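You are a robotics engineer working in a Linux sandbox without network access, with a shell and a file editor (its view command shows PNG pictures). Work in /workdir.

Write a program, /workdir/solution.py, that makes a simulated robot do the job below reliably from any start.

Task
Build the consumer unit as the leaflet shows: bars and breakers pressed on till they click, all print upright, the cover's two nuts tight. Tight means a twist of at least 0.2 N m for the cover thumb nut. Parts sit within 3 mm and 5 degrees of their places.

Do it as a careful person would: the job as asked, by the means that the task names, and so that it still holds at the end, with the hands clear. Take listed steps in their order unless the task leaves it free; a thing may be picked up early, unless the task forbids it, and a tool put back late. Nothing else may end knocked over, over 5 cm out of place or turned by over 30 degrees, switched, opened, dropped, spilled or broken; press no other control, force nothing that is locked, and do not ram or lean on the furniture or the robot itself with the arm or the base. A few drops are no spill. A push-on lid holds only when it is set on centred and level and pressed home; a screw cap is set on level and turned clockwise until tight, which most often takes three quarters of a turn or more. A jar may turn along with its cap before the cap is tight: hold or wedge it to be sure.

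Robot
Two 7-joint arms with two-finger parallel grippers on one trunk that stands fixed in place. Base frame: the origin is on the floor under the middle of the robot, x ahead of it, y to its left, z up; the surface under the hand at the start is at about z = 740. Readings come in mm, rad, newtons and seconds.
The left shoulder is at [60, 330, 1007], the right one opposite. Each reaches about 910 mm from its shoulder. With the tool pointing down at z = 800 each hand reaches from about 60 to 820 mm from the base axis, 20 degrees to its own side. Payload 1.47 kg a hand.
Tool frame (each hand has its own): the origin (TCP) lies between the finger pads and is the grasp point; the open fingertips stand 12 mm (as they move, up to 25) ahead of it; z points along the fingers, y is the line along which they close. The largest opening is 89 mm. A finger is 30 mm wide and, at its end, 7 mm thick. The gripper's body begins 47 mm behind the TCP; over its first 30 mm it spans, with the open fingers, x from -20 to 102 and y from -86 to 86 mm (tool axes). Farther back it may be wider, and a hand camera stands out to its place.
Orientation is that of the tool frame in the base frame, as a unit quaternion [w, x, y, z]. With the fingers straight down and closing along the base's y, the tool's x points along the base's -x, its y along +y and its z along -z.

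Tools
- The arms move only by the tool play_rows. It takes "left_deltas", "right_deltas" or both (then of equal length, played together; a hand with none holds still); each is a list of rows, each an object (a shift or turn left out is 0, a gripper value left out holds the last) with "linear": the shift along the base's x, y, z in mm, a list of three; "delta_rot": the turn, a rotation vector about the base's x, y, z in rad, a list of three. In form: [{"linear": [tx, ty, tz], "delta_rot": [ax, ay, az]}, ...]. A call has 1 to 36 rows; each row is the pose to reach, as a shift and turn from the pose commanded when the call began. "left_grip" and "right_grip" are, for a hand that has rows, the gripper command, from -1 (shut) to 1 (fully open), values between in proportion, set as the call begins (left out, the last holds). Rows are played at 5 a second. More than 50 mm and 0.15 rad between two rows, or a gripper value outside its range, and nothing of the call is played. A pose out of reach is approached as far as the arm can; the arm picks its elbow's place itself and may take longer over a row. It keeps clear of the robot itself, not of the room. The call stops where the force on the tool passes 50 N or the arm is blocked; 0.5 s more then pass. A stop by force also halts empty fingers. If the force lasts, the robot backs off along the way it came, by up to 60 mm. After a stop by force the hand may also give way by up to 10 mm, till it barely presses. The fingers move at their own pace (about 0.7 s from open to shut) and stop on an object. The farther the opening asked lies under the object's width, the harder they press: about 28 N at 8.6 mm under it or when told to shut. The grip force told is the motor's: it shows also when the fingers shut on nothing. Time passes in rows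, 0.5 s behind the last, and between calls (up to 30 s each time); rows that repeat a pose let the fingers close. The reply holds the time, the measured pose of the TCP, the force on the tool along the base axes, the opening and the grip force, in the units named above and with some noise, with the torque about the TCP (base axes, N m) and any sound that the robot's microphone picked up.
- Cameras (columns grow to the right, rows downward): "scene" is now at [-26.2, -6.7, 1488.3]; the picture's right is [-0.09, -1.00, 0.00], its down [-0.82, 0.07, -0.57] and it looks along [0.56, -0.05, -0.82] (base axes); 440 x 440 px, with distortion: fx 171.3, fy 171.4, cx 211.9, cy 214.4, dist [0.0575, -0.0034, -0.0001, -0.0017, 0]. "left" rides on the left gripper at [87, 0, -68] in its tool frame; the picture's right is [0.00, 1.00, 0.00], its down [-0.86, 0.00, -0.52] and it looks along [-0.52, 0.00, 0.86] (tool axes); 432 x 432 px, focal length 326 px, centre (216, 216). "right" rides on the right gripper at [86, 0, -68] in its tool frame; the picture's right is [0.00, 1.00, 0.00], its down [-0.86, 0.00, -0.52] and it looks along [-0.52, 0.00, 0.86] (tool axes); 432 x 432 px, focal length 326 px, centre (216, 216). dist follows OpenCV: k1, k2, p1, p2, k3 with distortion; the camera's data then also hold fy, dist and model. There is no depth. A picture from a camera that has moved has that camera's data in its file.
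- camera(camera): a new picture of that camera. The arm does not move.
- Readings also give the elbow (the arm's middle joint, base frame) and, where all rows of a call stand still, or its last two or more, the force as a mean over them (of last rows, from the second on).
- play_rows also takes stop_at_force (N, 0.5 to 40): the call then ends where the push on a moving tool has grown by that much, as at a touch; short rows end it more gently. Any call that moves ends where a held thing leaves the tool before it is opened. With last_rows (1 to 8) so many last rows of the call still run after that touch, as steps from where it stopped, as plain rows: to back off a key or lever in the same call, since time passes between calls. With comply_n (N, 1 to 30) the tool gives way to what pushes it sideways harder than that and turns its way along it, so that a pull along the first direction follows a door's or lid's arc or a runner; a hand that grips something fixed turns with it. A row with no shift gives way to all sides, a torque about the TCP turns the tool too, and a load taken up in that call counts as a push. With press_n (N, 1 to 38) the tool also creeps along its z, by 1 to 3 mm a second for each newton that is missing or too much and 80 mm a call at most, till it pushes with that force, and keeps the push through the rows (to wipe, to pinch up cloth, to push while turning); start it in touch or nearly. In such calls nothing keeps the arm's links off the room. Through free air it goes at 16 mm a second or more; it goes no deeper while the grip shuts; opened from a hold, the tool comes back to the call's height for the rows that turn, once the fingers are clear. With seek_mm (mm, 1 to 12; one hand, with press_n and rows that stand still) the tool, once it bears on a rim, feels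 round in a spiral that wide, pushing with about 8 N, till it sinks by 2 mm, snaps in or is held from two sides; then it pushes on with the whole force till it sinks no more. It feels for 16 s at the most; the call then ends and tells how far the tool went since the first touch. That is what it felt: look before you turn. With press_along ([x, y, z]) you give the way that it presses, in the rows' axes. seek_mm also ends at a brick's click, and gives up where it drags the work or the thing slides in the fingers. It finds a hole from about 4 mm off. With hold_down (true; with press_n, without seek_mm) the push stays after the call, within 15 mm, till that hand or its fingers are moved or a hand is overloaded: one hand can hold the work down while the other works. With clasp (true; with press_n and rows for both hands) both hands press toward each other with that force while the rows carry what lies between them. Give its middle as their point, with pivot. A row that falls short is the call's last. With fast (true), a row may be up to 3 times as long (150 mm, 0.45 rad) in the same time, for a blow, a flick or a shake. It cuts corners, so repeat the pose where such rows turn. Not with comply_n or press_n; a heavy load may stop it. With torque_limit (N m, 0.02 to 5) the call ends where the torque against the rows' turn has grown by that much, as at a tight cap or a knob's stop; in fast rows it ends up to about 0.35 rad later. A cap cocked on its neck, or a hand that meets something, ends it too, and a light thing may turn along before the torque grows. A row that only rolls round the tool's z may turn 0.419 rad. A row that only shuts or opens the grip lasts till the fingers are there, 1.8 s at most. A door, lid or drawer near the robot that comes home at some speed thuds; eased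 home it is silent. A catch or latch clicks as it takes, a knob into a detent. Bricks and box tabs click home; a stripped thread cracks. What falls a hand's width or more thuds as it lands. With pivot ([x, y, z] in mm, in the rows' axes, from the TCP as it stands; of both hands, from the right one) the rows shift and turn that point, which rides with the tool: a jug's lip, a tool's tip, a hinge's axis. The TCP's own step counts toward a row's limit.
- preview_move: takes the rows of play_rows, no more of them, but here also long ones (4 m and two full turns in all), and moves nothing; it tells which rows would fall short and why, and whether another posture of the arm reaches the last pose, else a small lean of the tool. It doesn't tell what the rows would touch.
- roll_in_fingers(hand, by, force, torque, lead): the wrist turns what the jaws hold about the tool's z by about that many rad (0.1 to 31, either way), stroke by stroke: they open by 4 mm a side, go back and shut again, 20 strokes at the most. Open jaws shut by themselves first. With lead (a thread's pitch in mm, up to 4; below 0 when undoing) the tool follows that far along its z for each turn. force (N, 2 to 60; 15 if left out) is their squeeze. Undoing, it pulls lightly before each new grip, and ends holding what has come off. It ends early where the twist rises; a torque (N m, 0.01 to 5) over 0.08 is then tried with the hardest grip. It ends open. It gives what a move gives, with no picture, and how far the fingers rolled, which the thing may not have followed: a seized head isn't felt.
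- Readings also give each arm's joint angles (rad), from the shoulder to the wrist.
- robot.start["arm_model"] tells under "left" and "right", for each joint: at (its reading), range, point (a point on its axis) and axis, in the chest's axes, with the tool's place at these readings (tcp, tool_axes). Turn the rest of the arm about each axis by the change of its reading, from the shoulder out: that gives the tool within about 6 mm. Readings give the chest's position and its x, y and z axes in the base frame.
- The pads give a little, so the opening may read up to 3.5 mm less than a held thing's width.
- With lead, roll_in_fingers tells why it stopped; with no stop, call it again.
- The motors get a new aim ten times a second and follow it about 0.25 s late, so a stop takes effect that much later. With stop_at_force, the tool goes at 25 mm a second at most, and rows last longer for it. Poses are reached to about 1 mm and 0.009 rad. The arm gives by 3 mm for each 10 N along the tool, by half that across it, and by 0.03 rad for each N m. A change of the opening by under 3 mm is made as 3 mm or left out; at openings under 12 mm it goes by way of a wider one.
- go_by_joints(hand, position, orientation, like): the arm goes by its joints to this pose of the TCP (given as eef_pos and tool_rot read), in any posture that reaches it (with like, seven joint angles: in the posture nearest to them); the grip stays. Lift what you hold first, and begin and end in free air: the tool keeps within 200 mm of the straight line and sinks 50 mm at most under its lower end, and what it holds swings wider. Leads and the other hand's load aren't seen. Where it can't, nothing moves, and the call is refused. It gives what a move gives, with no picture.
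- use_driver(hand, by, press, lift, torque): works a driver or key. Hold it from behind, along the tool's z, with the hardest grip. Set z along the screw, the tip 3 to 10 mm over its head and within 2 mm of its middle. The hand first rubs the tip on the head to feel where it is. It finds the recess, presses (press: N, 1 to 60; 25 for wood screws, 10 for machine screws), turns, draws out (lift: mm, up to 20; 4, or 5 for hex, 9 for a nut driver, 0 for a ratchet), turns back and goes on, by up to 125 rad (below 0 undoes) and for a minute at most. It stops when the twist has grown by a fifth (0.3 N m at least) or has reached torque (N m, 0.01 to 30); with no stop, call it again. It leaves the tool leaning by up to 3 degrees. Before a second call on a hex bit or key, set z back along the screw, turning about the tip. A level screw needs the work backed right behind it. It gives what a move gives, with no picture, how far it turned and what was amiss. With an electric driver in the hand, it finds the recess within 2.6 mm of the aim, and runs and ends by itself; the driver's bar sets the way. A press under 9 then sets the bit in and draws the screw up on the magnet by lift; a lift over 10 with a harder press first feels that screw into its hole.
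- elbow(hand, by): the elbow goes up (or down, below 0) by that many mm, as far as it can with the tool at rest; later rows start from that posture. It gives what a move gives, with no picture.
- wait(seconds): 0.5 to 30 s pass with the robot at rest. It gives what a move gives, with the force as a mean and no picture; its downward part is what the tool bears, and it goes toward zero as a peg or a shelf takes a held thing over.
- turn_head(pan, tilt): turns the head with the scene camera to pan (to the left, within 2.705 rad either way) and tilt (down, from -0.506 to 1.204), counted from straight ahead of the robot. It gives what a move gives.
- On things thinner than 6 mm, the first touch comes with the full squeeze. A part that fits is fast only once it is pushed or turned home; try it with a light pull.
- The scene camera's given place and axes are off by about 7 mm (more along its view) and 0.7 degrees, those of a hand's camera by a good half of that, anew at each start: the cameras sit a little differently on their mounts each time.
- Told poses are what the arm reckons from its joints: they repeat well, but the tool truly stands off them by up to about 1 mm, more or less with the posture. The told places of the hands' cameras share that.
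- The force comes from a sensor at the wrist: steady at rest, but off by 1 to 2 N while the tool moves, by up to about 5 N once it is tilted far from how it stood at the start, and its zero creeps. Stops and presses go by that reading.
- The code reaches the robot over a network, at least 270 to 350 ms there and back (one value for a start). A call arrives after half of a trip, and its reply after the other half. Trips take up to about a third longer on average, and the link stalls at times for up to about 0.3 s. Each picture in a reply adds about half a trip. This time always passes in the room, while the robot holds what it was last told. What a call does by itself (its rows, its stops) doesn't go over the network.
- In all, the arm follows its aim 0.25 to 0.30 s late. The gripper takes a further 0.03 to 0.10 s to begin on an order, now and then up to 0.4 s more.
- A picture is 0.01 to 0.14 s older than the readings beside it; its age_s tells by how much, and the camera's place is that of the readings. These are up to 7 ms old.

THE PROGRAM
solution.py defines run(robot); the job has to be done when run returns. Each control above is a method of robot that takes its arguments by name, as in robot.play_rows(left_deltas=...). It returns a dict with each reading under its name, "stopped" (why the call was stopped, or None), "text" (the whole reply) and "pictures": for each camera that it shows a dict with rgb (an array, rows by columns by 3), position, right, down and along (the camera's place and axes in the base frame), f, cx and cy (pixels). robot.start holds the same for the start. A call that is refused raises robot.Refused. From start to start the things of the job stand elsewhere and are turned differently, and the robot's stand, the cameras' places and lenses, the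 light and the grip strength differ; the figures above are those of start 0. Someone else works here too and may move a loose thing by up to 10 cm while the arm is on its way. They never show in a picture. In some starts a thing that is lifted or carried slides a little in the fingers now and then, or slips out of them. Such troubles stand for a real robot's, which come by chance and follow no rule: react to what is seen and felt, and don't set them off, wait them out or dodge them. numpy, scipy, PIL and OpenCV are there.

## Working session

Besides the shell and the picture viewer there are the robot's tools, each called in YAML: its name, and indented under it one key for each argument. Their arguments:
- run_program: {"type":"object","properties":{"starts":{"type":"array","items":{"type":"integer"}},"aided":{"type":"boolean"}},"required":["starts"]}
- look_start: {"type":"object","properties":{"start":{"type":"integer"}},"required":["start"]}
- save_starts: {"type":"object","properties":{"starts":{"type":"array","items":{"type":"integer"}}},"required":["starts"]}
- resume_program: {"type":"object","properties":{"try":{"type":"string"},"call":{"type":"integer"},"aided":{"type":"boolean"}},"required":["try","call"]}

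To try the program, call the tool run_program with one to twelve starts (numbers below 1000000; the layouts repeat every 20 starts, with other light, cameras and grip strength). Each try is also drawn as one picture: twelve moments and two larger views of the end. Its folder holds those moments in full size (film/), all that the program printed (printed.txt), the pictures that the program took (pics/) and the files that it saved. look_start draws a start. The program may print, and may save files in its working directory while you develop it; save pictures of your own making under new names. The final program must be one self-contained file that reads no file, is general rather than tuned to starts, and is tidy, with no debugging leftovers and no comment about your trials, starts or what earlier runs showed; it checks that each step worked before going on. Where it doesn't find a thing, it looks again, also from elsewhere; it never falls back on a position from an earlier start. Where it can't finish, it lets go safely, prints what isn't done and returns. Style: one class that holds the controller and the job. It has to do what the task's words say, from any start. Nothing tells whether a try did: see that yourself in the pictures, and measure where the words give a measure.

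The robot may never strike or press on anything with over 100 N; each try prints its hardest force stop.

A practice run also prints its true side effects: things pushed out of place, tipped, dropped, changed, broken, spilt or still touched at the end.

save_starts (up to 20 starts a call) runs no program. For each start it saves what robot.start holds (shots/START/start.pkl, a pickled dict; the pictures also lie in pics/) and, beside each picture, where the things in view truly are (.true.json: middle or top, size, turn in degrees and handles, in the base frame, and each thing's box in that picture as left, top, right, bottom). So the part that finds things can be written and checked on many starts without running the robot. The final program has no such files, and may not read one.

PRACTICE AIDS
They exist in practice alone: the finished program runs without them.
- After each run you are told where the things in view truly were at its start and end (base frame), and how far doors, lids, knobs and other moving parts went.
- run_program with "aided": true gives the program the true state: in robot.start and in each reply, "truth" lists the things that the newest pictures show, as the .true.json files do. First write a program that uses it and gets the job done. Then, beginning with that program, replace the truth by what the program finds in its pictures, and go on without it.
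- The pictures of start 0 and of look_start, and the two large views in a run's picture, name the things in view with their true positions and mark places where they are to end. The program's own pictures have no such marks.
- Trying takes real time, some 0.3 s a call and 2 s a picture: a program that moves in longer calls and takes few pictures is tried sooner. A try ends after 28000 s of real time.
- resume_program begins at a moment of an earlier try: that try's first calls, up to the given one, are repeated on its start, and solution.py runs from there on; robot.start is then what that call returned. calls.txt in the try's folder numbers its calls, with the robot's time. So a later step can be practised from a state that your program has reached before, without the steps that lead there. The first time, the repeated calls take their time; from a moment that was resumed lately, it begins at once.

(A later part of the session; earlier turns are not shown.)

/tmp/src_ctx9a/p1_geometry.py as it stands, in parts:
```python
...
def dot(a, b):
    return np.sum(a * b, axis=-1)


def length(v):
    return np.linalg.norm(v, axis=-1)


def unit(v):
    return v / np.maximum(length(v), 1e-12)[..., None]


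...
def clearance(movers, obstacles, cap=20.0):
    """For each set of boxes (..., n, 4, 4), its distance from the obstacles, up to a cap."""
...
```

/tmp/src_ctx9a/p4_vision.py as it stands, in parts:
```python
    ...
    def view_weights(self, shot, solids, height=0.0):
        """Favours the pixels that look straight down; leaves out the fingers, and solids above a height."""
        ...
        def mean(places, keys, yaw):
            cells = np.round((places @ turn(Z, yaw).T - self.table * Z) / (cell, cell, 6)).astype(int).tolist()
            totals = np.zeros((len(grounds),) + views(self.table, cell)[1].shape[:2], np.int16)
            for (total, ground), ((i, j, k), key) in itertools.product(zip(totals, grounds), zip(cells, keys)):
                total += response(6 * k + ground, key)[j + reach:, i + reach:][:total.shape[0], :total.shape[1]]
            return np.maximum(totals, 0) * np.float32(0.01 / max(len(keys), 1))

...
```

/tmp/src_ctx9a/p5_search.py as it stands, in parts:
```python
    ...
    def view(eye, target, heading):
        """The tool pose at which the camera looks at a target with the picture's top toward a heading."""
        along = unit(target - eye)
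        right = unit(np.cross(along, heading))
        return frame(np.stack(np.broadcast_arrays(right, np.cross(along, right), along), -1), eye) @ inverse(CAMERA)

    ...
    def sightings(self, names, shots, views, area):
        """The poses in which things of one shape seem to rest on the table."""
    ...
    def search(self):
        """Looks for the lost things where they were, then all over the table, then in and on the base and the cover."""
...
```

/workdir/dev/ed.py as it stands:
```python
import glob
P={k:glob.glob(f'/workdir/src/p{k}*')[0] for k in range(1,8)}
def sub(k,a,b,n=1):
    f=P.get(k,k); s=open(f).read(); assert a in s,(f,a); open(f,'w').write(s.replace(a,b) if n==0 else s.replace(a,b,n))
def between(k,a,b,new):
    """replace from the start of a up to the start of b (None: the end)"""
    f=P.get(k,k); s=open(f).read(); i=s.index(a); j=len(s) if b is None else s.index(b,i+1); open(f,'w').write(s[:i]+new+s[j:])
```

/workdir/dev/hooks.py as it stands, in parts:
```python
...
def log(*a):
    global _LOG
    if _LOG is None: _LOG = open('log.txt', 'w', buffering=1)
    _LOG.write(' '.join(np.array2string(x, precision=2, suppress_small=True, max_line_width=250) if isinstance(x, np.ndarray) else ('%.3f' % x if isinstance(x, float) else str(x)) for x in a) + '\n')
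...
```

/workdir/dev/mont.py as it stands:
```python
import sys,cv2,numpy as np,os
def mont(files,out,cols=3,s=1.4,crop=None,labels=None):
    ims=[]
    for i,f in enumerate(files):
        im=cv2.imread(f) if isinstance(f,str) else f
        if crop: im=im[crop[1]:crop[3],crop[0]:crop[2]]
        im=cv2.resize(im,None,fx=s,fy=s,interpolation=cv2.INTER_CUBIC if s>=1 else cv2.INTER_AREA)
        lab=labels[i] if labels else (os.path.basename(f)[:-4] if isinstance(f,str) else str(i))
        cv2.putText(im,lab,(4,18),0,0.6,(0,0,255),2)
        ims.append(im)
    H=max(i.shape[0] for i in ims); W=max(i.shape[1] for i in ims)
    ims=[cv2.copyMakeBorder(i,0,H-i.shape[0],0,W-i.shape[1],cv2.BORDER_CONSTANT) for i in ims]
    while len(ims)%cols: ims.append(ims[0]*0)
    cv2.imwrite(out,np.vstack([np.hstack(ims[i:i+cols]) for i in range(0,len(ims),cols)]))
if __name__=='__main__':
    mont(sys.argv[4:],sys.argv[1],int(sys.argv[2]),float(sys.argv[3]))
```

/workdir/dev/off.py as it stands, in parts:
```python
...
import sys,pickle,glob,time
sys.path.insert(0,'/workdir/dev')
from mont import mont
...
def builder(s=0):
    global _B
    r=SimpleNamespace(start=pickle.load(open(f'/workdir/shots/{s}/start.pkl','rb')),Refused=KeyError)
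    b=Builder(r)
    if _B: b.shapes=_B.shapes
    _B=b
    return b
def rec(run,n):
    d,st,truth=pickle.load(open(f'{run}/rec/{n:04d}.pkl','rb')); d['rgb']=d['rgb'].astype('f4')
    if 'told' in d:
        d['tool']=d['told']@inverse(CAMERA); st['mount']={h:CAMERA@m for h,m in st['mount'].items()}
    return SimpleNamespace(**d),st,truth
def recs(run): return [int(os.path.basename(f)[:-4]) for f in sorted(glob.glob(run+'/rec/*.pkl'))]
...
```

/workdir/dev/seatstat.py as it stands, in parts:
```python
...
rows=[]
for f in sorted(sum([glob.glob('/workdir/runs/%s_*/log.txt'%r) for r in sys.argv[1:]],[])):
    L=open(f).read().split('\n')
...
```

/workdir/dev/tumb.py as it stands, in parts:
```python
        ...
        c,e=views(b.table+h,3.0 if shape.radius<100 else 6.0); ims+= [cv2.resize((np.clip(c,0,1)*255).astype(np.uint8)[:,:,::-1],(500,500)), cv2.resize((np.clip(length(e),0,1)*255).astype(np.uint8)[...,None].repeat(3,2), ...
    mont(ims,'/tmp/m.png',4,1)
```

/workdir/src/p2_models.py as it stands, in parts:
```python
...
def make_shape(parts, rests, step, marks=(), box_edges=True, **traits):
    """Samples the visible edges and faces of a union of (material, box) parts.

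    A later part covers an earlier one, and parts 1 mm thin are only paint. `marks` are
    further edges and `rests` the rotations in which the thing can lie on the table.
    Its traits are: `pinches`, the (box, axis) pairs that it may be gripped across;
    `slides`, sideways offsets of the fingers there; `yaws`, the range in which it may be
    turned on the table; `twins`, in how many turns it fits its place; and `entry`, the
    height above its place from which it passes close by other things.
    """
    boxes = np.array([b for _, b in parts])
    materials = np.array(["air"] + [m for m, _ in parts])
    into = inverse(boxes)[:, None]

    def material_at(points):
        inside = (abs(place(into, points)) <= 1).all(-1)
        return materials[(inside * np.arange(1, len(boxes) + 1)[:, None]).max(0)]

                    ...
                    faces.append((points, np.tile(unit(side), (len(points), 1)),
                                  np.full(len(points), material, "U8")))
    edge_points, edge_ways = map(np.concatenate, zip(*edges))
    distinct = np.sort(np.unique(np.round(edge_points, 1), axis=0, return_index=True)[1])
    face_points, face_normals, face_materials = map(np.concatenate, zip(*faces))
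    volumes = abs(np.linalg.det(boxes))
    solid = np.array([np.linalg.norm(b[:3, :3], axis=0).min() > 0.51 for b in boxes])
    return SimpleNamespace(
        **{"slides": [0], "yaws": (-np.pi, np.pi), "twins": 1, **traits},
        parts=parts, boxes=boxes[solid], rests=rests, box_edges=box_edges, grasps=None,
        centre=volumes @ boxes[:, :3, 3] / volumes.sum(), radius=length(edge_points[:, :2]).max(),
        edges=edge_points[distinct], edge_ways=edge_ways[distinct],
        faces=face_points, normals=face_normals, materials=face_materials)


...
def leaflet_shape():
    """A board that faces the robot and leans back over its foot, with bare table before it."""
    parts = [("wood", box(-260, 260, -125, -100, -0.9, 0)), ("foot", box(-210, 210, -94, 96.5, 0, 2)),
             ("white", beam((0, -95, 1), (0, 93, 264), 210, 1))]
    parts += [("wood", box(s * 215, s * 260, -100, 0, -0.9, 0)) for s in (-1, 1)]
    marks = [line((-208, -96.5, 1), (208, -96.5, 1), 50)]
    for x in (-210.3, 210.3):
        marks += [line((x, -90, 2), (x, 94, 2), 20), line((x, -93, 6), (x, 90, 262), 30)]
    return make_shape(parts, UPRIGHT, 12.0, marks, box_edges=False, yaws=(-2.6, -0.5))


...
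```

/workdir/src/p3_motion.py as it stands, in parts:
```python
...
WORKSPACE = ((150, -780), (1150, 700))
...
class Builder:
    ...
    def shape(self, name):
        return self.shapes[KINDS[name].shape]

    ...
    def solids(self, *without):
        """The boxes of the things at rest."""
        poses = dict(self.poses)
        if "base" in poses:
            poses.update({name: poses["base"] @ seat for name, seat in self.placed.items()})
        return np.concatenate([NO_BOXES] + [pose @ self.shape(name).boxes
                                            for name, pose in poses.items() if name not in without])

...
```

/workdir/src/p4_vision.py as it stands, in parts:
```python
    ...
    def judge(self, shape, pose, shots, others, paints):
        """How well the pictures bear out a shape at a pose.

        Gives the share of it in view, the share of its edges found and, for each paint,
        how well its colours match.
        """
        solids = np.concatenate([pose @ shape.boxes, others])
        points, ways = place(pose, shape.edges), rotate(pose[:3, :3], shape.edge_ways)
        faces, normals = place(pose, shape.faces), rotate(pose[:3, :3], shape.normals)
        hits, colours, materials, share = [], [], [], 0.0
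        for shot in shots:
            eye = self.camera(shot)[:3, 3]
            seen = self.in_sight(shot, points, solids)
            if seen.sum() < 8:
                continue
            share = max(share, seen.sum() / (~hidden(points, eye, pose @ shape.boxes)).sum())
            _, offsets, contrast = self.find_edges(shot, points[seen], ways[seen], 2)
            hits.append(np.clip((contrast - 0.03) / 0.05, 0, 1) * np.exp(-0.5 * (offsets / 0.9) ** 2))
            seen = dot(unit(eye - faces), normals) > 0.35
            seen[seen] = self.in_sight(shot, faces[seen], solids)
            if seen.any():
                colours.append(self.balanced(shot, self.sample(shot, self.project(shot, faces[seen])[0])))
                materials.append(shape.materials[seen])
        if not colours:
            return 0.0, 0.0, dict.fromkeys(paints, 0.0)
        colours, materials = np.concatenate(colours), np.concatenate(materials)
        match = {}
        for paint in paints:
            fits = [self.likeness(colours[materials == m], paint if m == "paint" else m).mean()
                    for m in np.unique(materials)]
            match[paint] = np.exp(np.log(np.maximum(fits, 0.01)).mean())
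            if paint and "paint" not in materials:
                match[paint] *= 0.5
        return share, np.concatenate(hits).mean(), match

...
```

```bash
cd /workdir/dev; python - <<'E'
from ed import *
sub(2,'''    turned on the table; `twins`, in how many turns it fits its place; and `entry`, the
    height above its place from which it passes close by other things.
''','''    turned on the table; `twins`, in how many turns it fits its place; `entry`, the height
    above its place from which it passes close by other things; and `whole`, whether its
    edges count as missing when they are out of view.
''')
sub(2,'''"twins": 1, **traits}''','''"twins": 1, "whole": False, **traits}''')
sub(2,'''    """A board that faces the robot and leans back over its foot, with bare table before it."""''',
'''    """A board that faces the robot and leans back over its foot, with bare table before it.

    Its front edge alone looks like the table's edge before the wall.
    """''')
sub(2,'''box_edges=False, yaws=(-2.6, -0.5))''','''box_edges=False, yaws=(-2.6, -0.5), whole=True)''')
sub(4,'''        hits, colours, materials, share = [], [], [], 0.0
''','''        hits, colours, materials, share, confirmed = [], [], [], 0.0, np.zeros(len(points))
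''')
sub(4,'''            seen = dot(unit(eye - faces), normals) > 0.35
''','''            confirmed[seen] = np.maximum(confirmed[seen], hits[-1])
            seen = dot(unit(eye - faces), normals) > 0.35
''')
sub(4,'''return share, np.concatenate(hits).mean(), match''','''return share, (confirmed if shape.whole else np.concatenate(hits)).mean(), match''')
E
cat > /tmp/leaf5.py <<'E'
import sys; sys.path.insert(0,'/workdir/dev')
from off import *
import glob
runs=sorted(glob.glob('/workdir/runs/02[15-9]_*')+glob.glob('/workdir/runs/03*_*'))
runs=runs[int(sys.argv[1])::2]
for run in runs:
    ns=recs(run)
    if len(ns)<18: continue
    b=builder(); R=[rec(run,n) for n in ns[:8]]; shots=[r[0] for r in R]
    tr=[t for r in R for t in r[2] or [] if 'leaflet' in t['name']]
    if not tr: continue
    tr=np.array(tr[0]['centre'][:2]); out=[]
    for mode in ('raw','cal'):
        st=rec(run,ns[8] if mode=='raw' else ns[17])[1]; b.__dict__.update(st)
        if 'base' not in b.poses: continue
        b.poses={'base':b.poses['base']}; b.placed={}
        sh=b.shape('leaflet'); area=np.array(WORKSPACE,float)
        w=[b.view_weights(s,b.solids()) for s in shots]; views=functools.cache(functools.partial(b.overhead,shots,w,area))
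        S=[s for s in b.sightings(['leaflet'],shots,views,area) if clearance(s.boxes,b.solids())>-2.5]
        t=max([s.scores['leaflet'] for s in S if length(s.pose[:2,3]-tr)<25],default=0)
        f=max([(s.scores['leaflet'],*s.pose[:2,3].round()) for s in S if length(s.pose[:2,3]-tr)>=25],default=(0,0,0))
        out.append('%s %.2f/%.2f %5.0f %5.0f'%(mode,t,*f))
    print(run[14:].replace('_start','/'),' | '.join(out),flush=True)
E
(python /tmp/leaf5.py 0 > /tmp/l0.txt &  python /tmp/leaf5.py 1 > /tmp/l1.txt; wait); sort /tmp/l0.txt /tmp/l1.txt
```

```text
021/60 raw 0.49/0.22   851  -173
021/61 raw 0.59/0.23   377  -278 | cal 0.62/0.32   800  -132
021/63 raw 0.47/0.32   402  -287 | cal 0.61/0.30   403  -285
021/64 
021/66 cal 0.62/0.25   813   -91
021/70 raw 0.39/0.27  1029   338 | cal 0.58/0.26   802    10
021/71 raw 0.48/0.26   413  -560 | cal 0.64/0.27   833  -357
021/72 raw 0.55/0.26   831  -361 | cal 0.60/0.23   346  -431
021/73 
021/75 raw 0.58/0.21   854   -29 | cal 0.60/0.27   458  -197
021/77 raw 0.58/0.26   465  -325 | cal 0.64/0.27   459  -328
021/79 raw 0.55/0.36   815  -110 | cal 0.69/0.34   816  -111
025/82 raw 0.44/0.25   796     1 | cal 0.49/0.27   771  -161
025/83 raw 0.44/0.31   408  -287 | cal 0.64/0.32   403  -284
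025/85 raw 0.61/0.26   894    -6 | cal 0.60/0.28   895    27
025/87 raw 0.47/0.23   391  -528 | cal 0.61/0.20   385  -527
025/88 raw 0.60/0.32   442  -280 | cal 0.58/0.36   447  -281
025/89 raw 0.51/0.31   752  -126 | cal 0.48/0.30   759  -127
025/93 raw 0.42/0.30   560  -296 | cal 0.43/0.28   556  -300
025/94 raw 0.38/0.24   420  -479 | cal 0.53/0.26   423  -481
025/96 raw 0.51/0.26   372  -639 | cal 0.62/0.25   365  -635
025/97 raw 0.55/0.27   829   -33 | cal 0.60/0.26   459  -329
025/98 raw 0.52/0.25   888  -100 | cal 0.63/0.24   373  -241
025/99 raw 0.68/0.36   818  -108 | cal 0.66/0.37   816  -109
027/113 raw 0.44/0.30   563  -300 | cal 0.44/0.33   557  -300
027/66 raw 0.59/0.24   478  -488 | cal 0.72/0.26   478  -491
027/87 raw 0.47/0.23   392  -529 | cal 0.59/0.20   385  -527
027/93 raw 0.43/0.30   561  -296 | cal 0.43/0.28   557  -299
027/99 raw 0.68/0.36   817  -108 | cal 0.68/0.37   816  -109
028/120 raw 0.49/0.23   851  -173 | cal 0.51/0.23   849  -178
028/121 raw 0.53/0.23   386  -464 | cal 0.60/0.34   800  -132
028/122 raw 0.41/0.32   793    -4 | cal 0.47/0.29   771  -159
028/124 raw 0.47/0.23   783  -149 | cal 0.49/0.23   779  -156
028/125 raw 0.50/0.24   890    -2 | cal 0.59/0.28   894    -1
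028/126 raw 0.45/0.24   471  -486 | cal 0.67/0.26   479  -491
028/128 raw 0.59/0.36   445  -284 | cal 0.60/0.35   446  -281
028/130 raw 0.47/0.23   803    15 | cal 0.62/0.26   802    12
029/140 raw 0.53/0.22   409  -476 | cal 0.54/0.21   411  -479
029/141 raw 0.55/0.31   804  -131 | cal 0.63/0.32   800  -133
029/142 raw 0.59/0.32   793   -12 | cal 0.47/0.29   792    -7
029/143 raw 0.52/0.29   401  -285 | cal 0.60/0.27   403  -286
029/144 raw 0.51/0.23   781  -164 | cal 0.53/0.24   780  -158
029/145 raw 0.53/0.24   445  -563 | cal 0.51/0.24   443  -562
030/150 raw 0.60/0.30  1019   312 | cal 0.56/0.30  1024   311
030/151 raw 0.62/0.25   410  -552 | cal 0.64/0.28   833  -357
030/152 raw 0.67/0.24   348  -557 | cal 0.66/0.28   839  -365
030/153 raw 0.41/0.29   557  -294 | cal 0.42/0.28   557  -299
030/154 raw 0.41/0.23   417  -479 | cal 0.59/0.24   424  -482
030/155 raw 0.41/0.26   455  -205 | cal 0.65/0.28   459  -196
030/156 raw 0.53/0.26   371  -631 | cal 0.64/0.26   366  -635
030/157 raw 0.59/0.25   828   -39 | cal 0.62/0.24   460  -328
030/158 raw 0.50/0.24   833    22 | cal 0.60/0.25   829    23
030/159 raw 0.65/0.28   433  -242 | cal 0.68/0.38   817  -109
030/160 raw 0.54/0.19   407  -486 | cal 0.53/0.21   411  -479
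030/161 raw 0.63/0.28   379  -276 | cal 0.56/0.27   383  -277
```

```bash
cd /workdir; cat > dev/ends.py <<'E'
import sys,glob,cv2,numpy as np
ims=[]
for d in sorted(glob.glob('/workdir/runs/%s_*'%sys.argv[1])):
    f=sorted(glob.glob(d+'/film/*.png')); a,b=cv2.imread(f[0]),cv2.imread(f[-1]); h=a.shape[0]
    p=[cv2.resize(x[int(.16*h):int(.62*h),int(.1*h):int(.9*h)],(400,230),interpolation=cv2.INTER_CUBIC) for x in (a,b)]
    cv2.putText(p[0],d.split('start')[1],(4,18),0,.6,(0,0,255),2); ims.append(np.hstack(p))
ims+=[ims[0]*0]*(len(ims)%2)
cv2.imwrite('/tmp/m.png',np.vstack([np.hstack(ims[i:i+2]) for i in range(0,len(ims),2)]))
E
python dev/ends.py 030
```

```text
(no output)
```

View /tmp/m.png

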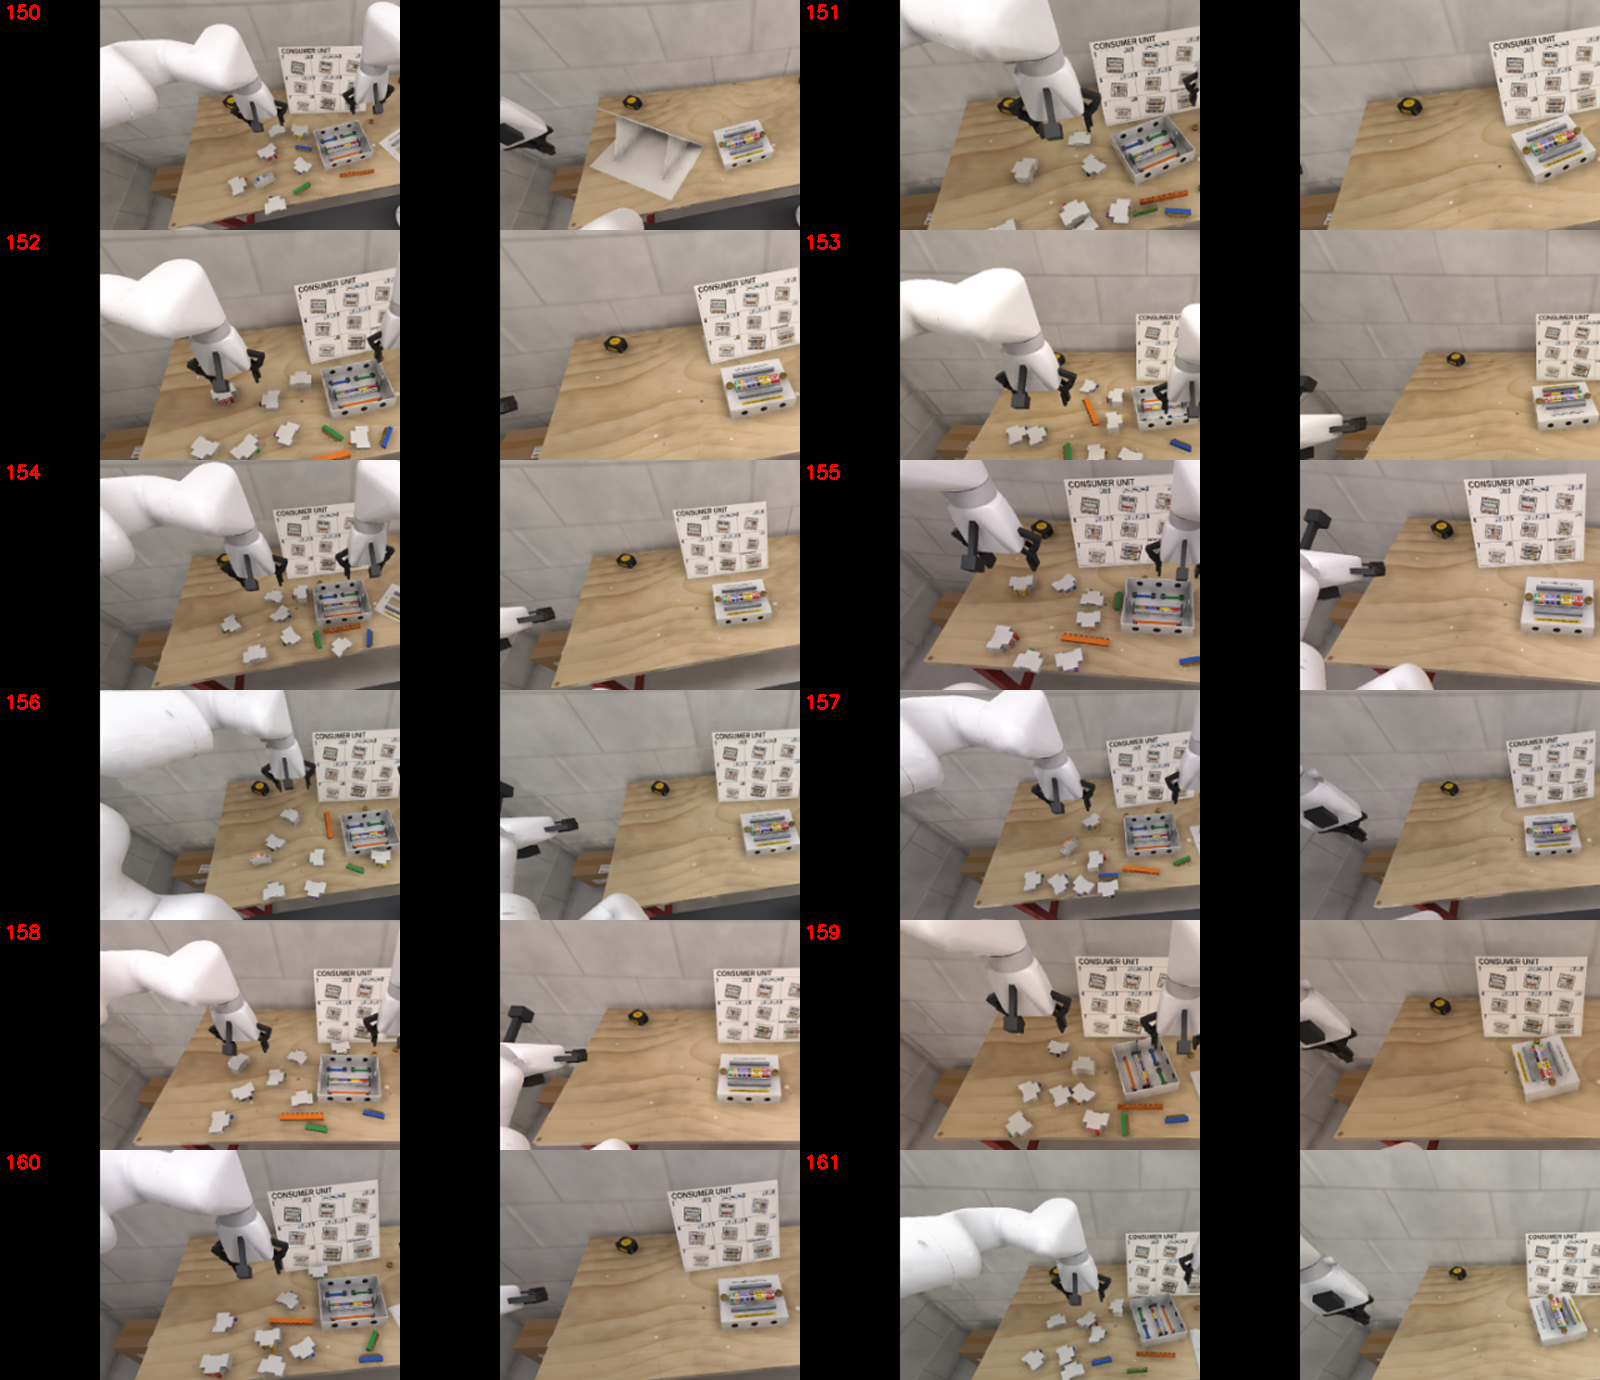

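```bash
cd /workdir; python -c "
import cv2;a=cv2.imread('runs/030_start150/film/00_0s.png');print(a.shape)"; grep -n -B3 -A4 "TROUBLE posture" runs/030_start153/log.txt runs/030_start158/log.txt | cut -c1-330; grep -n -B22 -A32 "does not turn down" runs/030_start153/log.txt | cut -c1-200
```

```text
(400, 640, 3)
runs/030_start153/log.txt-796-== pass_on @688 left ['light breaker']
runs/030_start153/log.txt-797- -- hand_over left
runs/030_start153/log.txt-798-  #689 t1265 r play 1x [0. 0. 0.] [0. 0. 0.] right_grip=0.28 -> [705.8, -162.0, 878.5] F [-0.35, -0.51, 0.4] T [0.09, -0.01, 0.01] w 57.100  stops so far: 1, the hardest at 50 N
runs/030_start153/log.txt:799:TROUBLE posture [-0.14  0.47  0.08  1.87  0.79  1.54 -2.47]
runs/030_start153/log.txt-800-  #690 t1268 l go_b  -> [509.9, 294.9, 836.7] F [0.8, 0.7, -0.5] T [-0.11, 0.08, -0.01] w 15.100 [-0.232, 0.209, 0.103, 2.227, 0.646, 0.911, -2.187] stops so far: 1, the hardest at 50 N | stopped (left hand): the held thing left the tool; the commanded pose is now the measured one
runs/030_start153/log.txt-801-TROUBLE advance the arm was stopped: stopped (left hand): the held thing left the tool; the commanded pose is now the measured one
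runs/030_start153/log.txt-802-  #691 t1269 l play 2x [ 0.   0.  24.9] [0. 0. 0.]  -> [509.4, 295.8, 862.4] F [0.4, 0.4, -0.2] T [-0.03, 0.04, -0.02] w 0.000  stops so far: 1, the hardest at 50 N
runs/030_start153/log.txt-803-TROUBLE recover it slipped out of the fingers
--
runs/030_start158/log.txt-615-== pass_on @536 left ['socket breaker']
runs/030_start158/log.txt-616- -- hand_over left
runs/030_start158/log.txt-617-  #537 t962 r play 1x [0. 0. 0.] [0. 0. 0.] right_grip=0.28 -> [506.6, -8.0, 878.9] F [0.57, 0.15, 1.03] T [-0.02, 0.07, 0.0] w 57.300  
runs/030_start158/log.txt:618:TROUBLE posture [-0.36  0.49  0.33  1.88  0.71  1.47  0.73]
runs/030_start158/log.txt-619-  #538 t964 l go_b  -> [376.8, 404.9, 854.4] F [-0.9, -0.2, -1.2] T [0.0, -0.07, 0.07] w 11.100 [-0.389, -0.211, 0.003, 2.613, 0.349, 0.897, 0.93] stopped (left hand): the held thing left the tool; the commanded pose is now the measured one
runs/030_start158/log.txt-620-TROUBLE advance the arm was stopped: stopped (left hand): the held thing left the tool; the commanded pose is now the measured one
runs/030_start158/log.txt-621-== pass_on @538 left ['socket breaker']
runs/030_start158/log.txt-622- -- hand_over left
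1223-  #1070 t2156 r play 13x [-0.  -0.  -0.8] [-0.    -0.    -1.363] pivot=[-7.31  6.83 -0.03] right_grip=-1.0 torque_limit=0.21 -> [704.4, -221.7, 837.6] F [0.3, -0.5, 0.3] T [0.11, 0.08, -0.02] w 0
1224-  #1071 t2158 r play 7x [0.  0.  0.8] [0.    0.    1.365] pivot=[ 5.22  8.53 -0.03] right_grip=-0.29 fast=True -> [716.4, -219.3, 838.1] F [0.0, -0.5, 0.3] T [0.09, 0.03, -0.01] w 30.700  stops s
1225-  #1072 t2162 r play 13x [-0.  -0.  -0.8] [-0.    -0.    -1.363] pivot=[-7.3   6.83 -0.04] right_grip=-1.0 torque_limit=0.21 -> [704.1, -221.6, 837.4] F [0.4, -0.1, 0.2] T [0.02, 0.09, 0.0] w 0.0
1226-  #1073 t2165 r play 7x [0.  0.  0.8] [0.    0.    1.359] pivot=[ 5.16  8.56 -0.03] right_grip=-0.29 fast=True -> [716.6, -219.6, 837.6] F [0.0, -0.2, 0.2] T [0.04, 0.02, 0.0] w 30.700  stops so 
1227-  #1074 t2168 r play 13x [-0.  -0.  -0.8] [-0.    -0.    -1.363] pivot=[-7.31  6.83  0.01] right_grip=-1.0 torque_limit=0.21 -> [704.0, -221.5, 837.3] F [0.2, -0.6, 0.1] T [0.09, 0.06, -0.01] w 0
1228-  #1075 t2171 r play 7x [0.  0.  0.8] [0.    0.    1.365] pivot=[ 5.22  8.53 -0.  ] right_grip=-0.29 fast=True -> [716.7, -219.6, 837.4] F [0.2, -0.4, 0.2] T [0.07, 0.06, -0.01] w 30.700  stops s
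1229-  #1076 t2175 r play 13x [-0.  -0.  -0.8] [-0.    -0.    -1.365] pivot=[-7.32  6.82 -0.03] right_grip=-1.0 torque_limit=0.21 -> [704.3, -222.2, 837.7] F [0.3, -0.4, 0.3] T [0.07, 0.06, -0.02] w 0
1230-  #1077 t2178 r play 7x [0.  0.  0.8] [0.    0.    1.368] pivot=[ 5.24  8.52 -0.03] right_grip=-0.29 fast=True -> [716.3, -220.0, 838.5] F [0.2, -0.5, 0.1] T [0.08, 0.06, 0.0] w 30.700  stops so 
1231-  #1078 t2182 r play 13x [-0.  -0.  -0.8] [-0.    -0.    -1.363] pivot=[-7.3   6.83 -0.05] right_grip=-1.0 torque_limit=0.21 -> [703.9, -221.5, 837.7] F [0.0, -0.3, 0.2] T [0.06, 0.03, -0.01] w 0
1232-  #1079 t2185 r play 7x [0.  0.  0.8] [0.   0.   1.36] pivot=[ 5.18  8.56 -0.01] right_grip=-0.29 fast=True -> [717.4, -219.6, 837.6] F [0.1, -0.3, 0.7] T [0.07, 0.03, -0.01] w 30.700  stops so f
1233-  #1080 t2189 r play 13x [-0.  -0.  -0.8] [-0.    -0.    -1.365] pivot=[-7.32  6.82 -0.01] right_grip=-1.0 torque_limit=0.21 -> [704.0, -221.6, 837.3] F [0.2, -0.2, 0.1] T [0.03, 0.05, -0.01] w 0
1234-  #1081 t2192 r play 7x [0.  0.  0.8] [0.    0.    1.365] pivot=[ 5.22  8.53 -0.04] right_grip=-0.29 fast=True -> [716.6, -220.0, 838.0] F [0.2, -0.3, 0.3] T [0.06, 0.06, -0.01] w 30.700  stops s
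1235-  #1082 t2196 r play 13x [-0.  -0.  -0.8] [-0.    -0.    -1.363] pivot=[-7.31  6.83 -0.02] right_grip=-1.0 torque_limit=0.21 -> [704.5, -221.5, 837.8] F [0.2, -0.6, 0.4] T [0.1, 0.05, -0.01] w 0.
1236-  #1083 t2198 r play 7x [0.  0.  0.8] [0.    0.    1.365] pivot=[ 5.22  8.53 -0.  ] right_grip=-0.29 fast=True -> [716.4, -219.5, 837.7] F [0.2, -0.5, 0.4] T [0.08, 0.07, 0.01] w 30.700  stops so
1237-  #1084 t2202 r play 13x [-0.  -0.  -0.8] [-0.    -0.    -1.367] pivot=[-7.34  6.8  -0.  ] right_grip=-1.0 torque_limit=0.21 -> [704.3, -221.3, 837.7] F [0.8, -0.8, 0.6] T [0.11, 0.13, -0.01] w 0
1238-  #1085 t2205 r play 7x [0.  0.  0.8] [0.    0.    1.365] pivot=[ 5.22  8.53 -0.04] right_grip=-0.29 fast=True -> [716.2, -219.6, 838.2] F [0.0, -0.3, 0.1] T [0.06, 0.04, -0.01] w 30.700  stops s
1239-  #1086 t2208 r play 13x [-0.  -0.  -0.8] [-0.    -0.    -1.361] pivot=[-7.29  6.84 -0.07] right_grip=-1.0 torque_limit=0.21 -> [704.2, -221.4, 837.4] F [0.2, -0.6, 0.2] T [0.09, 0.06, 0.0] w 0.0
1240-  #1087 t2212 r play 9x [0. 0. 0.] [0.    0.    0.683] pivot=[ 5.2   8.54 -0.03] right_grip=-0.29 -> [710.6, -222.7, 837.1] F [0.0, -0.6, 0.1] T [0.09, 0.04, -0.02] w 30.700  stops so far: 1, the
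1241-  #1088 t2213 r play 2x [ 0.  0. 30.] [0. 0. 0.]  -> [710.7, -223.0, 867.4] F [0.2, -0.4, 0.3] T [0.07, 0.06, -0.01] w 30.700  stops so far: 1, the hardest at 50 N
1242-  #1089 t2214 r play 1x [0. 0. 0.] [0. 0. 0.] right_grip=-1.0 -> [710.5, -223.0, 867.4] F [0.21, -0.48, 0.29] T [0.05, 0.06, -0.01] w 0.000  stops so far: 1, the hardest at 50 N
1243-  #1090 t2217 r play 11x [ -1.2   3.8 -32.7] [ 0.005  0.003 -0.001] stop_at_force=4 -> [709.9, -219.6, 837.2] F [-0.7, -0.6, 3.2] T [0.06, 0.1, 0.01] w 0.000  stops so far: 1, the hardest at 50 N
1244-  #1091 t2219 r play 4x [ 0.8 -3.4 50.2] [-0.01   0.001 -0.   ]  -> [710.8, -222.5, 884.9] F [0.1, -0.4, 0.3] T [0.06, 0.03, -0.01] w 0.000  stops so far: 1, the hardest at 50 N
1245:TROUBLE advance it does not turn down tight
1246-== fasten @1091 second nut []
1247-  #1092 t2220 r go_b  -> [708.9, -218.5, 878.7] F [0.2, -0.3, 0.3] T [0.06, 0.05, 0.0] w 0.000 [0.098, 0.747, 0.115, 1.223, -0.091, 1.176, -1.491] stops so far: 1, the hardest at 50 N
1248-  #1093 t2222 r play 1x [0. 0. 0.] [0. 0. 0.] right_grip=-0.29 -> [709.0, -218.9, 879.0] F [0.23, -0.55, 0.41] T [0.11, 0.04, -0.01] w 30.700  stops so far: 1, the hardest at 50 N
1249-  #1095 shot right
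1250-    measure base 1 score 0.589 share 0.409 moved [ 0.05  0.52 -0.02 -0.    0.   -0.6 ]
1251-    measure second nut 4 score 0.500 share 0.932 moved [-0.31 -0.38 -6.7  -1.44 -2.57  0.18]
1252-  #1096 t2225 r play 2x [-1.1 -0.4 -0.1] [-0.002 -0.    -0.009]  -> [708.2, -220.1, 878.9] F [0.2, -0.6, 0.2] T [0.09, 0.04, -0.01] w 30.700  stops so far: 1, the hardest at 50 N
1253-  #1097 t2226 r play 2x [-0.5  0.6 -0.1] [ 0.005  0.    -0.001]  -> [708.0, -218.8, 878.9] F [0.2, -0.5, 0.2] T [0.08, 0.05, -0.01] w 30.700  stops so far: 1, the hardest at 50 N
1254-  #1098 t2230 r play 11x [ -0.4  -0.6 -50.1] [-0.004  0.001 -0.002] stop_at_force=7 -> [707.7, -219.2, 828.3] F [0.1, -0.3, 0.4] T [0.05, 0.04, -0.01] w 30.700  stops so far: 1, the hardest at 50
1255-  #1099 t2231 r play 5x [0. 0. 0.] [0.    0.    0.678] pivot=[-1.27  9.92  0.03] right_grip=-0.29 fast=True -> [713.3, -216.3, 828.3] F [0.4, -0.3, 0.3] T [0.05, 0.09, 0.0] w 30.700  stops so far
1256-  #1100 t2235 r play 13x [-0.  -0.  -0.8] [-0.    -0.    -1.356] pivot=[-7.19  6.95 -0.02] right_grip=-1.0 torque_limit=0.21 -> [702.4, -217.4, 828.2] F [6.2, 1.8, 0.4] T [0.1, -0.09, -0.01] w 25
1257-  #1101 t2238 r play 7x [0.  0.  0.8] [0.    0.    1.362] pivot=[ 5.28  8.49 -0.01] right_grip=-0.29 fast=True -> [713.0, -216.5, 828.3] F [0.2, -0.6, 0.2] T [0.1, 0.06, -0.01] w 30.700  stops so
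1258-  #1102 t2242 r play 13x [-0.  -0.  -0.8] [-0.    -0.    -1.365] pivot=[-7.25  6.89  0.  ] right_grip=-1.0 torque_limit=0.21 -> [702.2, -217.6, 828.4] F [3.3, 0.7, 0.9] T [0.08, -0.1, 0.01] w 26.
1259-  #1103 t2244 r play 7x [0.  0.  0.8] [0.    0.    1.364] pivot=[5.3  8.48 0.04] right_grip=-0.29 fast=True -> [713.4, -216.9, 828.9] F [-0.2, -0.4, 0.0] T [0.07, 0.01, -0.01] w 31.300  stops so 
1260-  #1104 t2248 r play 13x [-0.  -0.  -0.8] [-0.    -0.    -1.364] pivot=[-7.24  6.89 -0.05] right_grip=-1.0 torque_limit=0.21 -> [701.1, -219.1, 828.4] F [1.9, -0.6, 0.8] T [0.03, 0.09, -0.16] w 2
1261-  #1105 t2251 r play 7x [0. 0. 0.] [0.    0.    1.357] pivot=[ 5.24  8.52 -0.03] right_grip=-0.29 fast=True -> [713.7, -217.8, 828.6] F [0.1, -0.4, 0.2] T [0.08, 0.05, 0.0] w 31.600  stops so far
1262-  #1106 t2253 r play 6x [0. 0. 0.] [-0.    -0.    -0.047] pivot=[-7.26  6.87 -0.03] right_grip=-1.0 -> [713.6, -216.7, 828.6] F [1.68, 1.75, 0.38] T [0.06, 0.1, -0.04] w 26.100  stops so far: 1, 
1263-  #1107 t2255 r play 6x [0. 0. 0.] [-0.    -0.    -0.041] pivot=[-6.94  7.2  -0.03] right_grip=-1.0 -> [713.6, -217.5, 828.3] F [0.86, 1.58, 0.55] T [0.1, 0.18, 0.05] w 25.500  stops so far: 1, t
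1264-  #1108 t2258 r play 6x [0. 0. 0.] [-0.    -0.    -0.046] pivot=[-6.68  7.44 -0.03] right_grip=-1.0 -> [713.2, -217.8, 828.3] F [2.37, 1.71, 0.38] T [0.09, 0.2, 0.16] w 25.500  stops so far: 1, t
1265-  #1109 t2260 r play 6x [0. 0. 0.] [-0.    -0.    -0.042] pivot=[-6.35  7.72 -0.01] right_grip=-1.0 -> [712.7, -217.9, 828.6] F [2.91, 1.77, 0.5] T [0.09, 0.13, 0.26] w 25.500  stops so far: 1, t
1266-  #1110 t2262 r play 6x [0. 0. 0.] [-0.    -0.    -0.034] pivot=[-5.97  8.02 -0.02] right_grip=-1.0 -> [712.5, -218.2, 828.6] F [0.68, 2.03, 0.63] T [0.16, -0.04, 0.31] w 25.500  stops so far: 1,
1267-  #1111 t2264 r play 8x [0. 0. 0.] [-0.    -0.    -0.485] pivot=[-5.73  8.19  0.01] right_grip=-0.29 -> [707.9, -220.4, 828.6] F [0.2, -1.0, 0.2] T [0.15, 0.05, 0.0] w 30.700  stops so far: 1, th
1268-  #1112 t2266 r play 2x [ 0.  0. 30.] [0. 0. 0.]  -> [707.9, -220.6, 858.8] F [0.3, -0.6, 0.3] T [0.11, 0.08, -0.01] w 30.700  stops so far: 1, the hardest at 50 N
1269-  #1113 t2267 r play 1x [0. 0. 0.] [0. 0. 0.] right_grip=-1.0 -> [707.8, -220.4, 858.4] F [0.21, -0.57, 0.33] T [0.11, 0.09, -0.01] w 0.000  stops so far: 1, the hardest at 50 N
1270-  #1114 t2270 r play 8x [ -0.2   1.  -23.7] [0.001 0.002 0.005] stop_at_force=4 -> [707.6, -219.1, 836.2] F [-1.2, -0.8, 3.2] T [0.16, 0.06, 0.02] w 0.000  stops so far: 1, the hardest at 50 N
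1271-  #1115 t2271 r play 3x [ 0.3 -1.5 42.6] [0. 0. 0.]  -> [707.3, -221.3, 876.9] F [0.4, -0.3, 0.6] T [0.05, 0.1, -0.01] w 0.000  stops so far: 1, the hardest at 50 N
1272-DONE second nut t 2271.200
1273-== withdraw @1115 []
1274-  #1116 t2274 r go_b  -> [359.7, -469.5, 1039.8] F [0.4, -0.5, 0.2] T [0.1, 0.09, -0.01] w 0.000 [-0.468, -0.508, 0.026, 2.306, 0.012, 1.342, 0.051] stops so far: 1, the hardest at 50 N
1275-END sim 2274 real 3175 cpu 84 calls 1116
```

```bash
cd /workdir; cat > /tmp/nz.py <<'E'
import sys,re,glob
for d in sorted(glob.glob('/workdir/runs/%s*'%sys.argv[1])):
    rows=[]
    for l in open(d+'/log.txt'):
        if l.startswith('== fasten') and 'nut' in l: rows.append([])
        if 'torque_limit' in l and rows:
            z=float(re.search(r'-> \[([^\]]*)\]',l).group(1).split(',')[2]); w=float(re.search(r' w ([\d.]+)',l).group(1)); rows[-1].append((z,w))
    for r in rows:
        if r: print(d[-3:],len(r),' '.join('%.0f%s'%(z-800,'!' if w<20 else '') for z,w in r[::2]))
E
python /tmp/nz.py 030; awk '/== fasten @99|== fasten @98|== fasten @97/{f=1} f' runs/030_start153/log.txt | head -24 | cut -c1-215
```

```text
150 28 28 28 28 28 28 28 29 29 28 28 28 28 28 28
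150 28 28 28 29 28 28 28 28 28 28 28 28 28 28 28
151 28 28 29 29 29 29 29 29 28 29 29 29 29 28 28
151 28 29 29 29 29 28 28 28 28 29 29 29 29 28 29
152 28 29 29 29 29 29 29 29 29 29 29 29 29 29 29
152 28 29 28 28 28 28 28 28 28 28 28 28 28 28 28
153 28 29 29 29 29 29 28 29 29 29 29 29 29 28 28
153 44 28 29 29 29 28 29 29 29 29 29 28 29 28 29 37! 37! 37! 37! 37! 38! 37! 38!
153 3 28 28
154 28 29 28 29 29 29 29 29 29 29 29 28 29 29 28
154 28 29 29 29 28 29 28 28 28 28 28 29 28 29 28
155 28 29 29 30 29 29 30 29 29 29 29 30 29 29 29
155 28 28 28 28 29 29 28 29 29 28 28 29 28 29 28
156 28 29 28 28 29 28 29 28 28 29 28 28 28 28 28
156 28 29 29 29 29 29 28 29 28 29 28 28 28 29 28
157 28 29 28 28 28 28 28 28 29 29 28 28 28 28 28
157 28 28 28 29 29 29 28 29 29 29 28 29 29 29 29
158 28 28 28 28 28 28 28 28 28 28 28 28 28 28 29
158 28 29 28 29 28 28 28 28 28 28 28 28 29 28 28
159 28 28 28 28 29 28 28 28 28 28 28 29 28 28 28
159 28 29 29 29 29 29 29 29 29 29 29 29 29 28 29
160 28 28 29 28 29 28 29 29 28 28 29 29 28 29 29
160 28 28 28 28 29 28 28 28 28 28 28 28 28 28 28
161 28 29 29 29 28 29 28 29 29 28 29 28 28 29 28
161 28 28 29 28 28 28 28 28 28 28 29 29 29 28 28
== fasten @973 second nut []
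  #974 t1873 r go_b  -> [709.5, -219.8, 878.3] F [0.0, -0.5, 0.4] T [0.07, 0.02, -0.01] w 30.700 [0.099, 0.745, 0.106, 1.227, -0.075, 1.171, -1.501] stops so far: 1, the hardest at 50 N
  #975 t1874 r play 1x [0. 0. 0.] [0. 0. 0.] right_grip=-0.29 -> [709.5, -219.5, 878.4] F [-0.05, -0.51, 0.38] T [0.1, 0.01, 0.0] w 30.700  stops so far: 1, the hardest at 50 N
  #977 shot right
    measure base 1 score 0.585 share 0.406 moved [ 0.07 -0.22 -0.03  0.   -0.   -0.14]
    measure second nut 4 score 0.737 share 1.000 moved [-0.99  0.23 -1.28  1.65  1.41  1.36]
  #978 t1879 r play 10x [ -0.2   0.3 -49.5] [-0.004  0.001 -0.001] stop_at_force=7 -> [708.9, -218.8, 828.4] F [0.1, -0.5, 0.4] T [0.09, 0.05, 0.0] w 30.700  stops so far: 1, the hardest at 50 N
  #979 t1881 r play 5x [0. 0. 0.] [0.    0.    0.679] pivot=[-1.37  9.91 -0.06] right_grip=-0.29 fast=True -> [714.8, -215.6, 829.4] F [0.0, -0.5, 0.4] T [0.07, 0.03, 0.0] w 30.700  stops so far: 1, the hardest at 5
  #980 t1885 r play 13x [-0.  -0.  -0.8] [-0.    -0.    -1.365] pivot=[-7.32  6.81 -0.04] right_grip=-1.0 torque_limit=0.21 -> [703.5, -217.4, 828.4] F [4.0, 0.5, 0.4] T [0.1, 0.06, 0.01] w 25.500  stops so far: 1, 
  #981 t1887 r play 7x [0.  0.  0.8] [0.    0.    1.372] pivot=[ 5.28  8.49 -0.07] right_grip=-0.29 fast=True -> [714.9, -215.6, 829.0] F [-0.5, -0.7, 0.6] T [0.11, -0.04, 0.0] w 30.700  stops so far: 1, the hardest
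  #982 t1891 r play 13x [-0.  -0.  -0.8] [-0.    -0.    -1.369] pivot=[-7.35  6.78 -0.07] right_grip=-1.0 torque_limit=0.21 -> [703.4, -217.6, 828.8] F [3.7, 0.1, 1.1] T [0.14, 0.03, 0.01] w 26.400  stops so far: 1,
  #983 t1894 r play 7x [0.  0.  0.8] [0.    0.    1.365] pivot=[ 5.22  8.53 -0.04] right_grip=-0.29 fast=True -> [714.7, -215.3, 828.5] F [0.0, 0.1, 0.2] T [0.02, 0.03, 0.0] w 31.600  stops so far: 1, the hardest at
  #984 t1897 r play 13x [-0.  -0.  -0.8] [-0.    -0.    -1.367] pivot=[-7.34  6.8  -0.06] right_grip=-1.0 torque_limit=0.21 -> [703.3, -217.9, 829.0] F [0.5, -2.2, 2.5] T [0.13, 0.07, -0.02] w 26.700  stops so far: 
  #985 t1900 r play 7x [0.  0.  0.8] [0.    0.    1.365] pivot=[ 5.22  8.53 -0.04] right_grip=-0.29 fast=True -> [715.1, -216.5, 828.9] F [-0.1, -0.1, 0.1] T [0.03, -0.01, 0.0] w 31.600  stops so far: 1, the hardest
  #986 t1903 r play 13x [-0.  -0.  -0.8] [-0.    -0.    -1.363] pivot=[-7.31  6.83 -0.04] right_grip=-1.0 torque_limit=0.21 -> [703.4, -217.4, 828.6] F [3.4, 0.3, 0.2] T [0.13, 0.06, 0.01] w 26.700  stops so far: 1,
  #987 t1906 r play 7x [0.  0.  0.8] [0.    0.    1.365] pivot=[ 5.22  8.53 -0.05] right_grip=-0.29 fast=True -> [715.5, -215.8, 828.8] F [0.0, -0.3, 0.5] T [0.04, 0.01, -0.01] w 31.600  stops so far: 1, the hardest
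  #988 t1910 r play 13x [-0.  -0.  -0.8] [-0.    -0.    -1.365] pivot=[-7.32  6.82 -0.06] right_grip=-1.0 torque_limit=0.21 -> [703.2, -217.7, 829.0] F [3.4, -1.2, 1.9] T [0.11, 0.06, -0.01] w 26.400  stops so far: 
  #989 t1912 r play 7x [0.  0.  0.8] [0.    0.    1.368] pivot=[ 5.24  8.52 -0.03] right_grip=-0.29 fast=True -> [714.9, -216.2, 829.4] F [-0.1, -0.6, 0.1] T [0.11, 0.0, 0.0] w 31.300  stops so far: 1, the hardest a
  #990 t1916 r play 13x [-0.  -0.  -0.8] [-0.    -0.    -1.367] pivot=[-7.34  6.8  -0.03] right_grip=-1.0 torque_limit=0.21 -> [703.5, -217.9, 828.9] F [2.6, -0.2, 2.1] T [0.1, 0.0, 0.0] w 25.500  stops so far: 1, t
  #991 t1919 r play 7x [0.  0.  0.8] [0.   0.   1.36] pivot=[ 5.18  8.56 -0.03] right_grip=-0.29 fast=True -> [715.2, -216.1, 828.9] F [-0.2, -0.6, 0.2] T [0.09, 0.01, -0.01] w 31.900  stops so far: 1, the hardest a
  #992 t1922 r play 13x [-0.  -0.  -0.8] [-0.    -0.    -1.359] pivot=[-7.28  6.86 -0.04] right_grip=-1.0 torque_limit=0.21 -> [703.3, -217.7, 828.8] F [2.9, -0.2, 1.2] T [0.07, 0.07, 0.0] w 25.500  stops so far: 1,
  #993 t1925 r play 7x [0.  0.  0.8] [0.    0.    1.365] pivot=[ 5.22  8.53 -0.06] right_grip=-0.29 fast=True -> [714.8, -216.0, 828.9] F [0.0, -0.5, 0.3] T [0.09, 0.02, -0.01] w 30.700  stops so far: 1, the hardest
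  #994 t1929 r play 13x [-0.  -0.  -0.8] [-0.    -0.    -1.365] pivot=[-7.32  6.82 -0.06] right_grip=-1.0 torque_limit=0.21 -> [702.9, -217.8, 828.5] F [0.9, -1.8, 1.9] T [0.1, 0.12, -0.02] w 26.400  stops so far: 1
  #995 t1931 r play 7x [0.  0.  0.8] [0.    0.    1.365] pivot=[ 5.22  8.53 -0.04] right_grip=-0.29 fast=True -> [715.5, -216.0, 828.8] F [0.1, -0.6, 0.2] T [0.1, 0.04, 0.01] w 31.600  stops so far: 1, the hardest a
```

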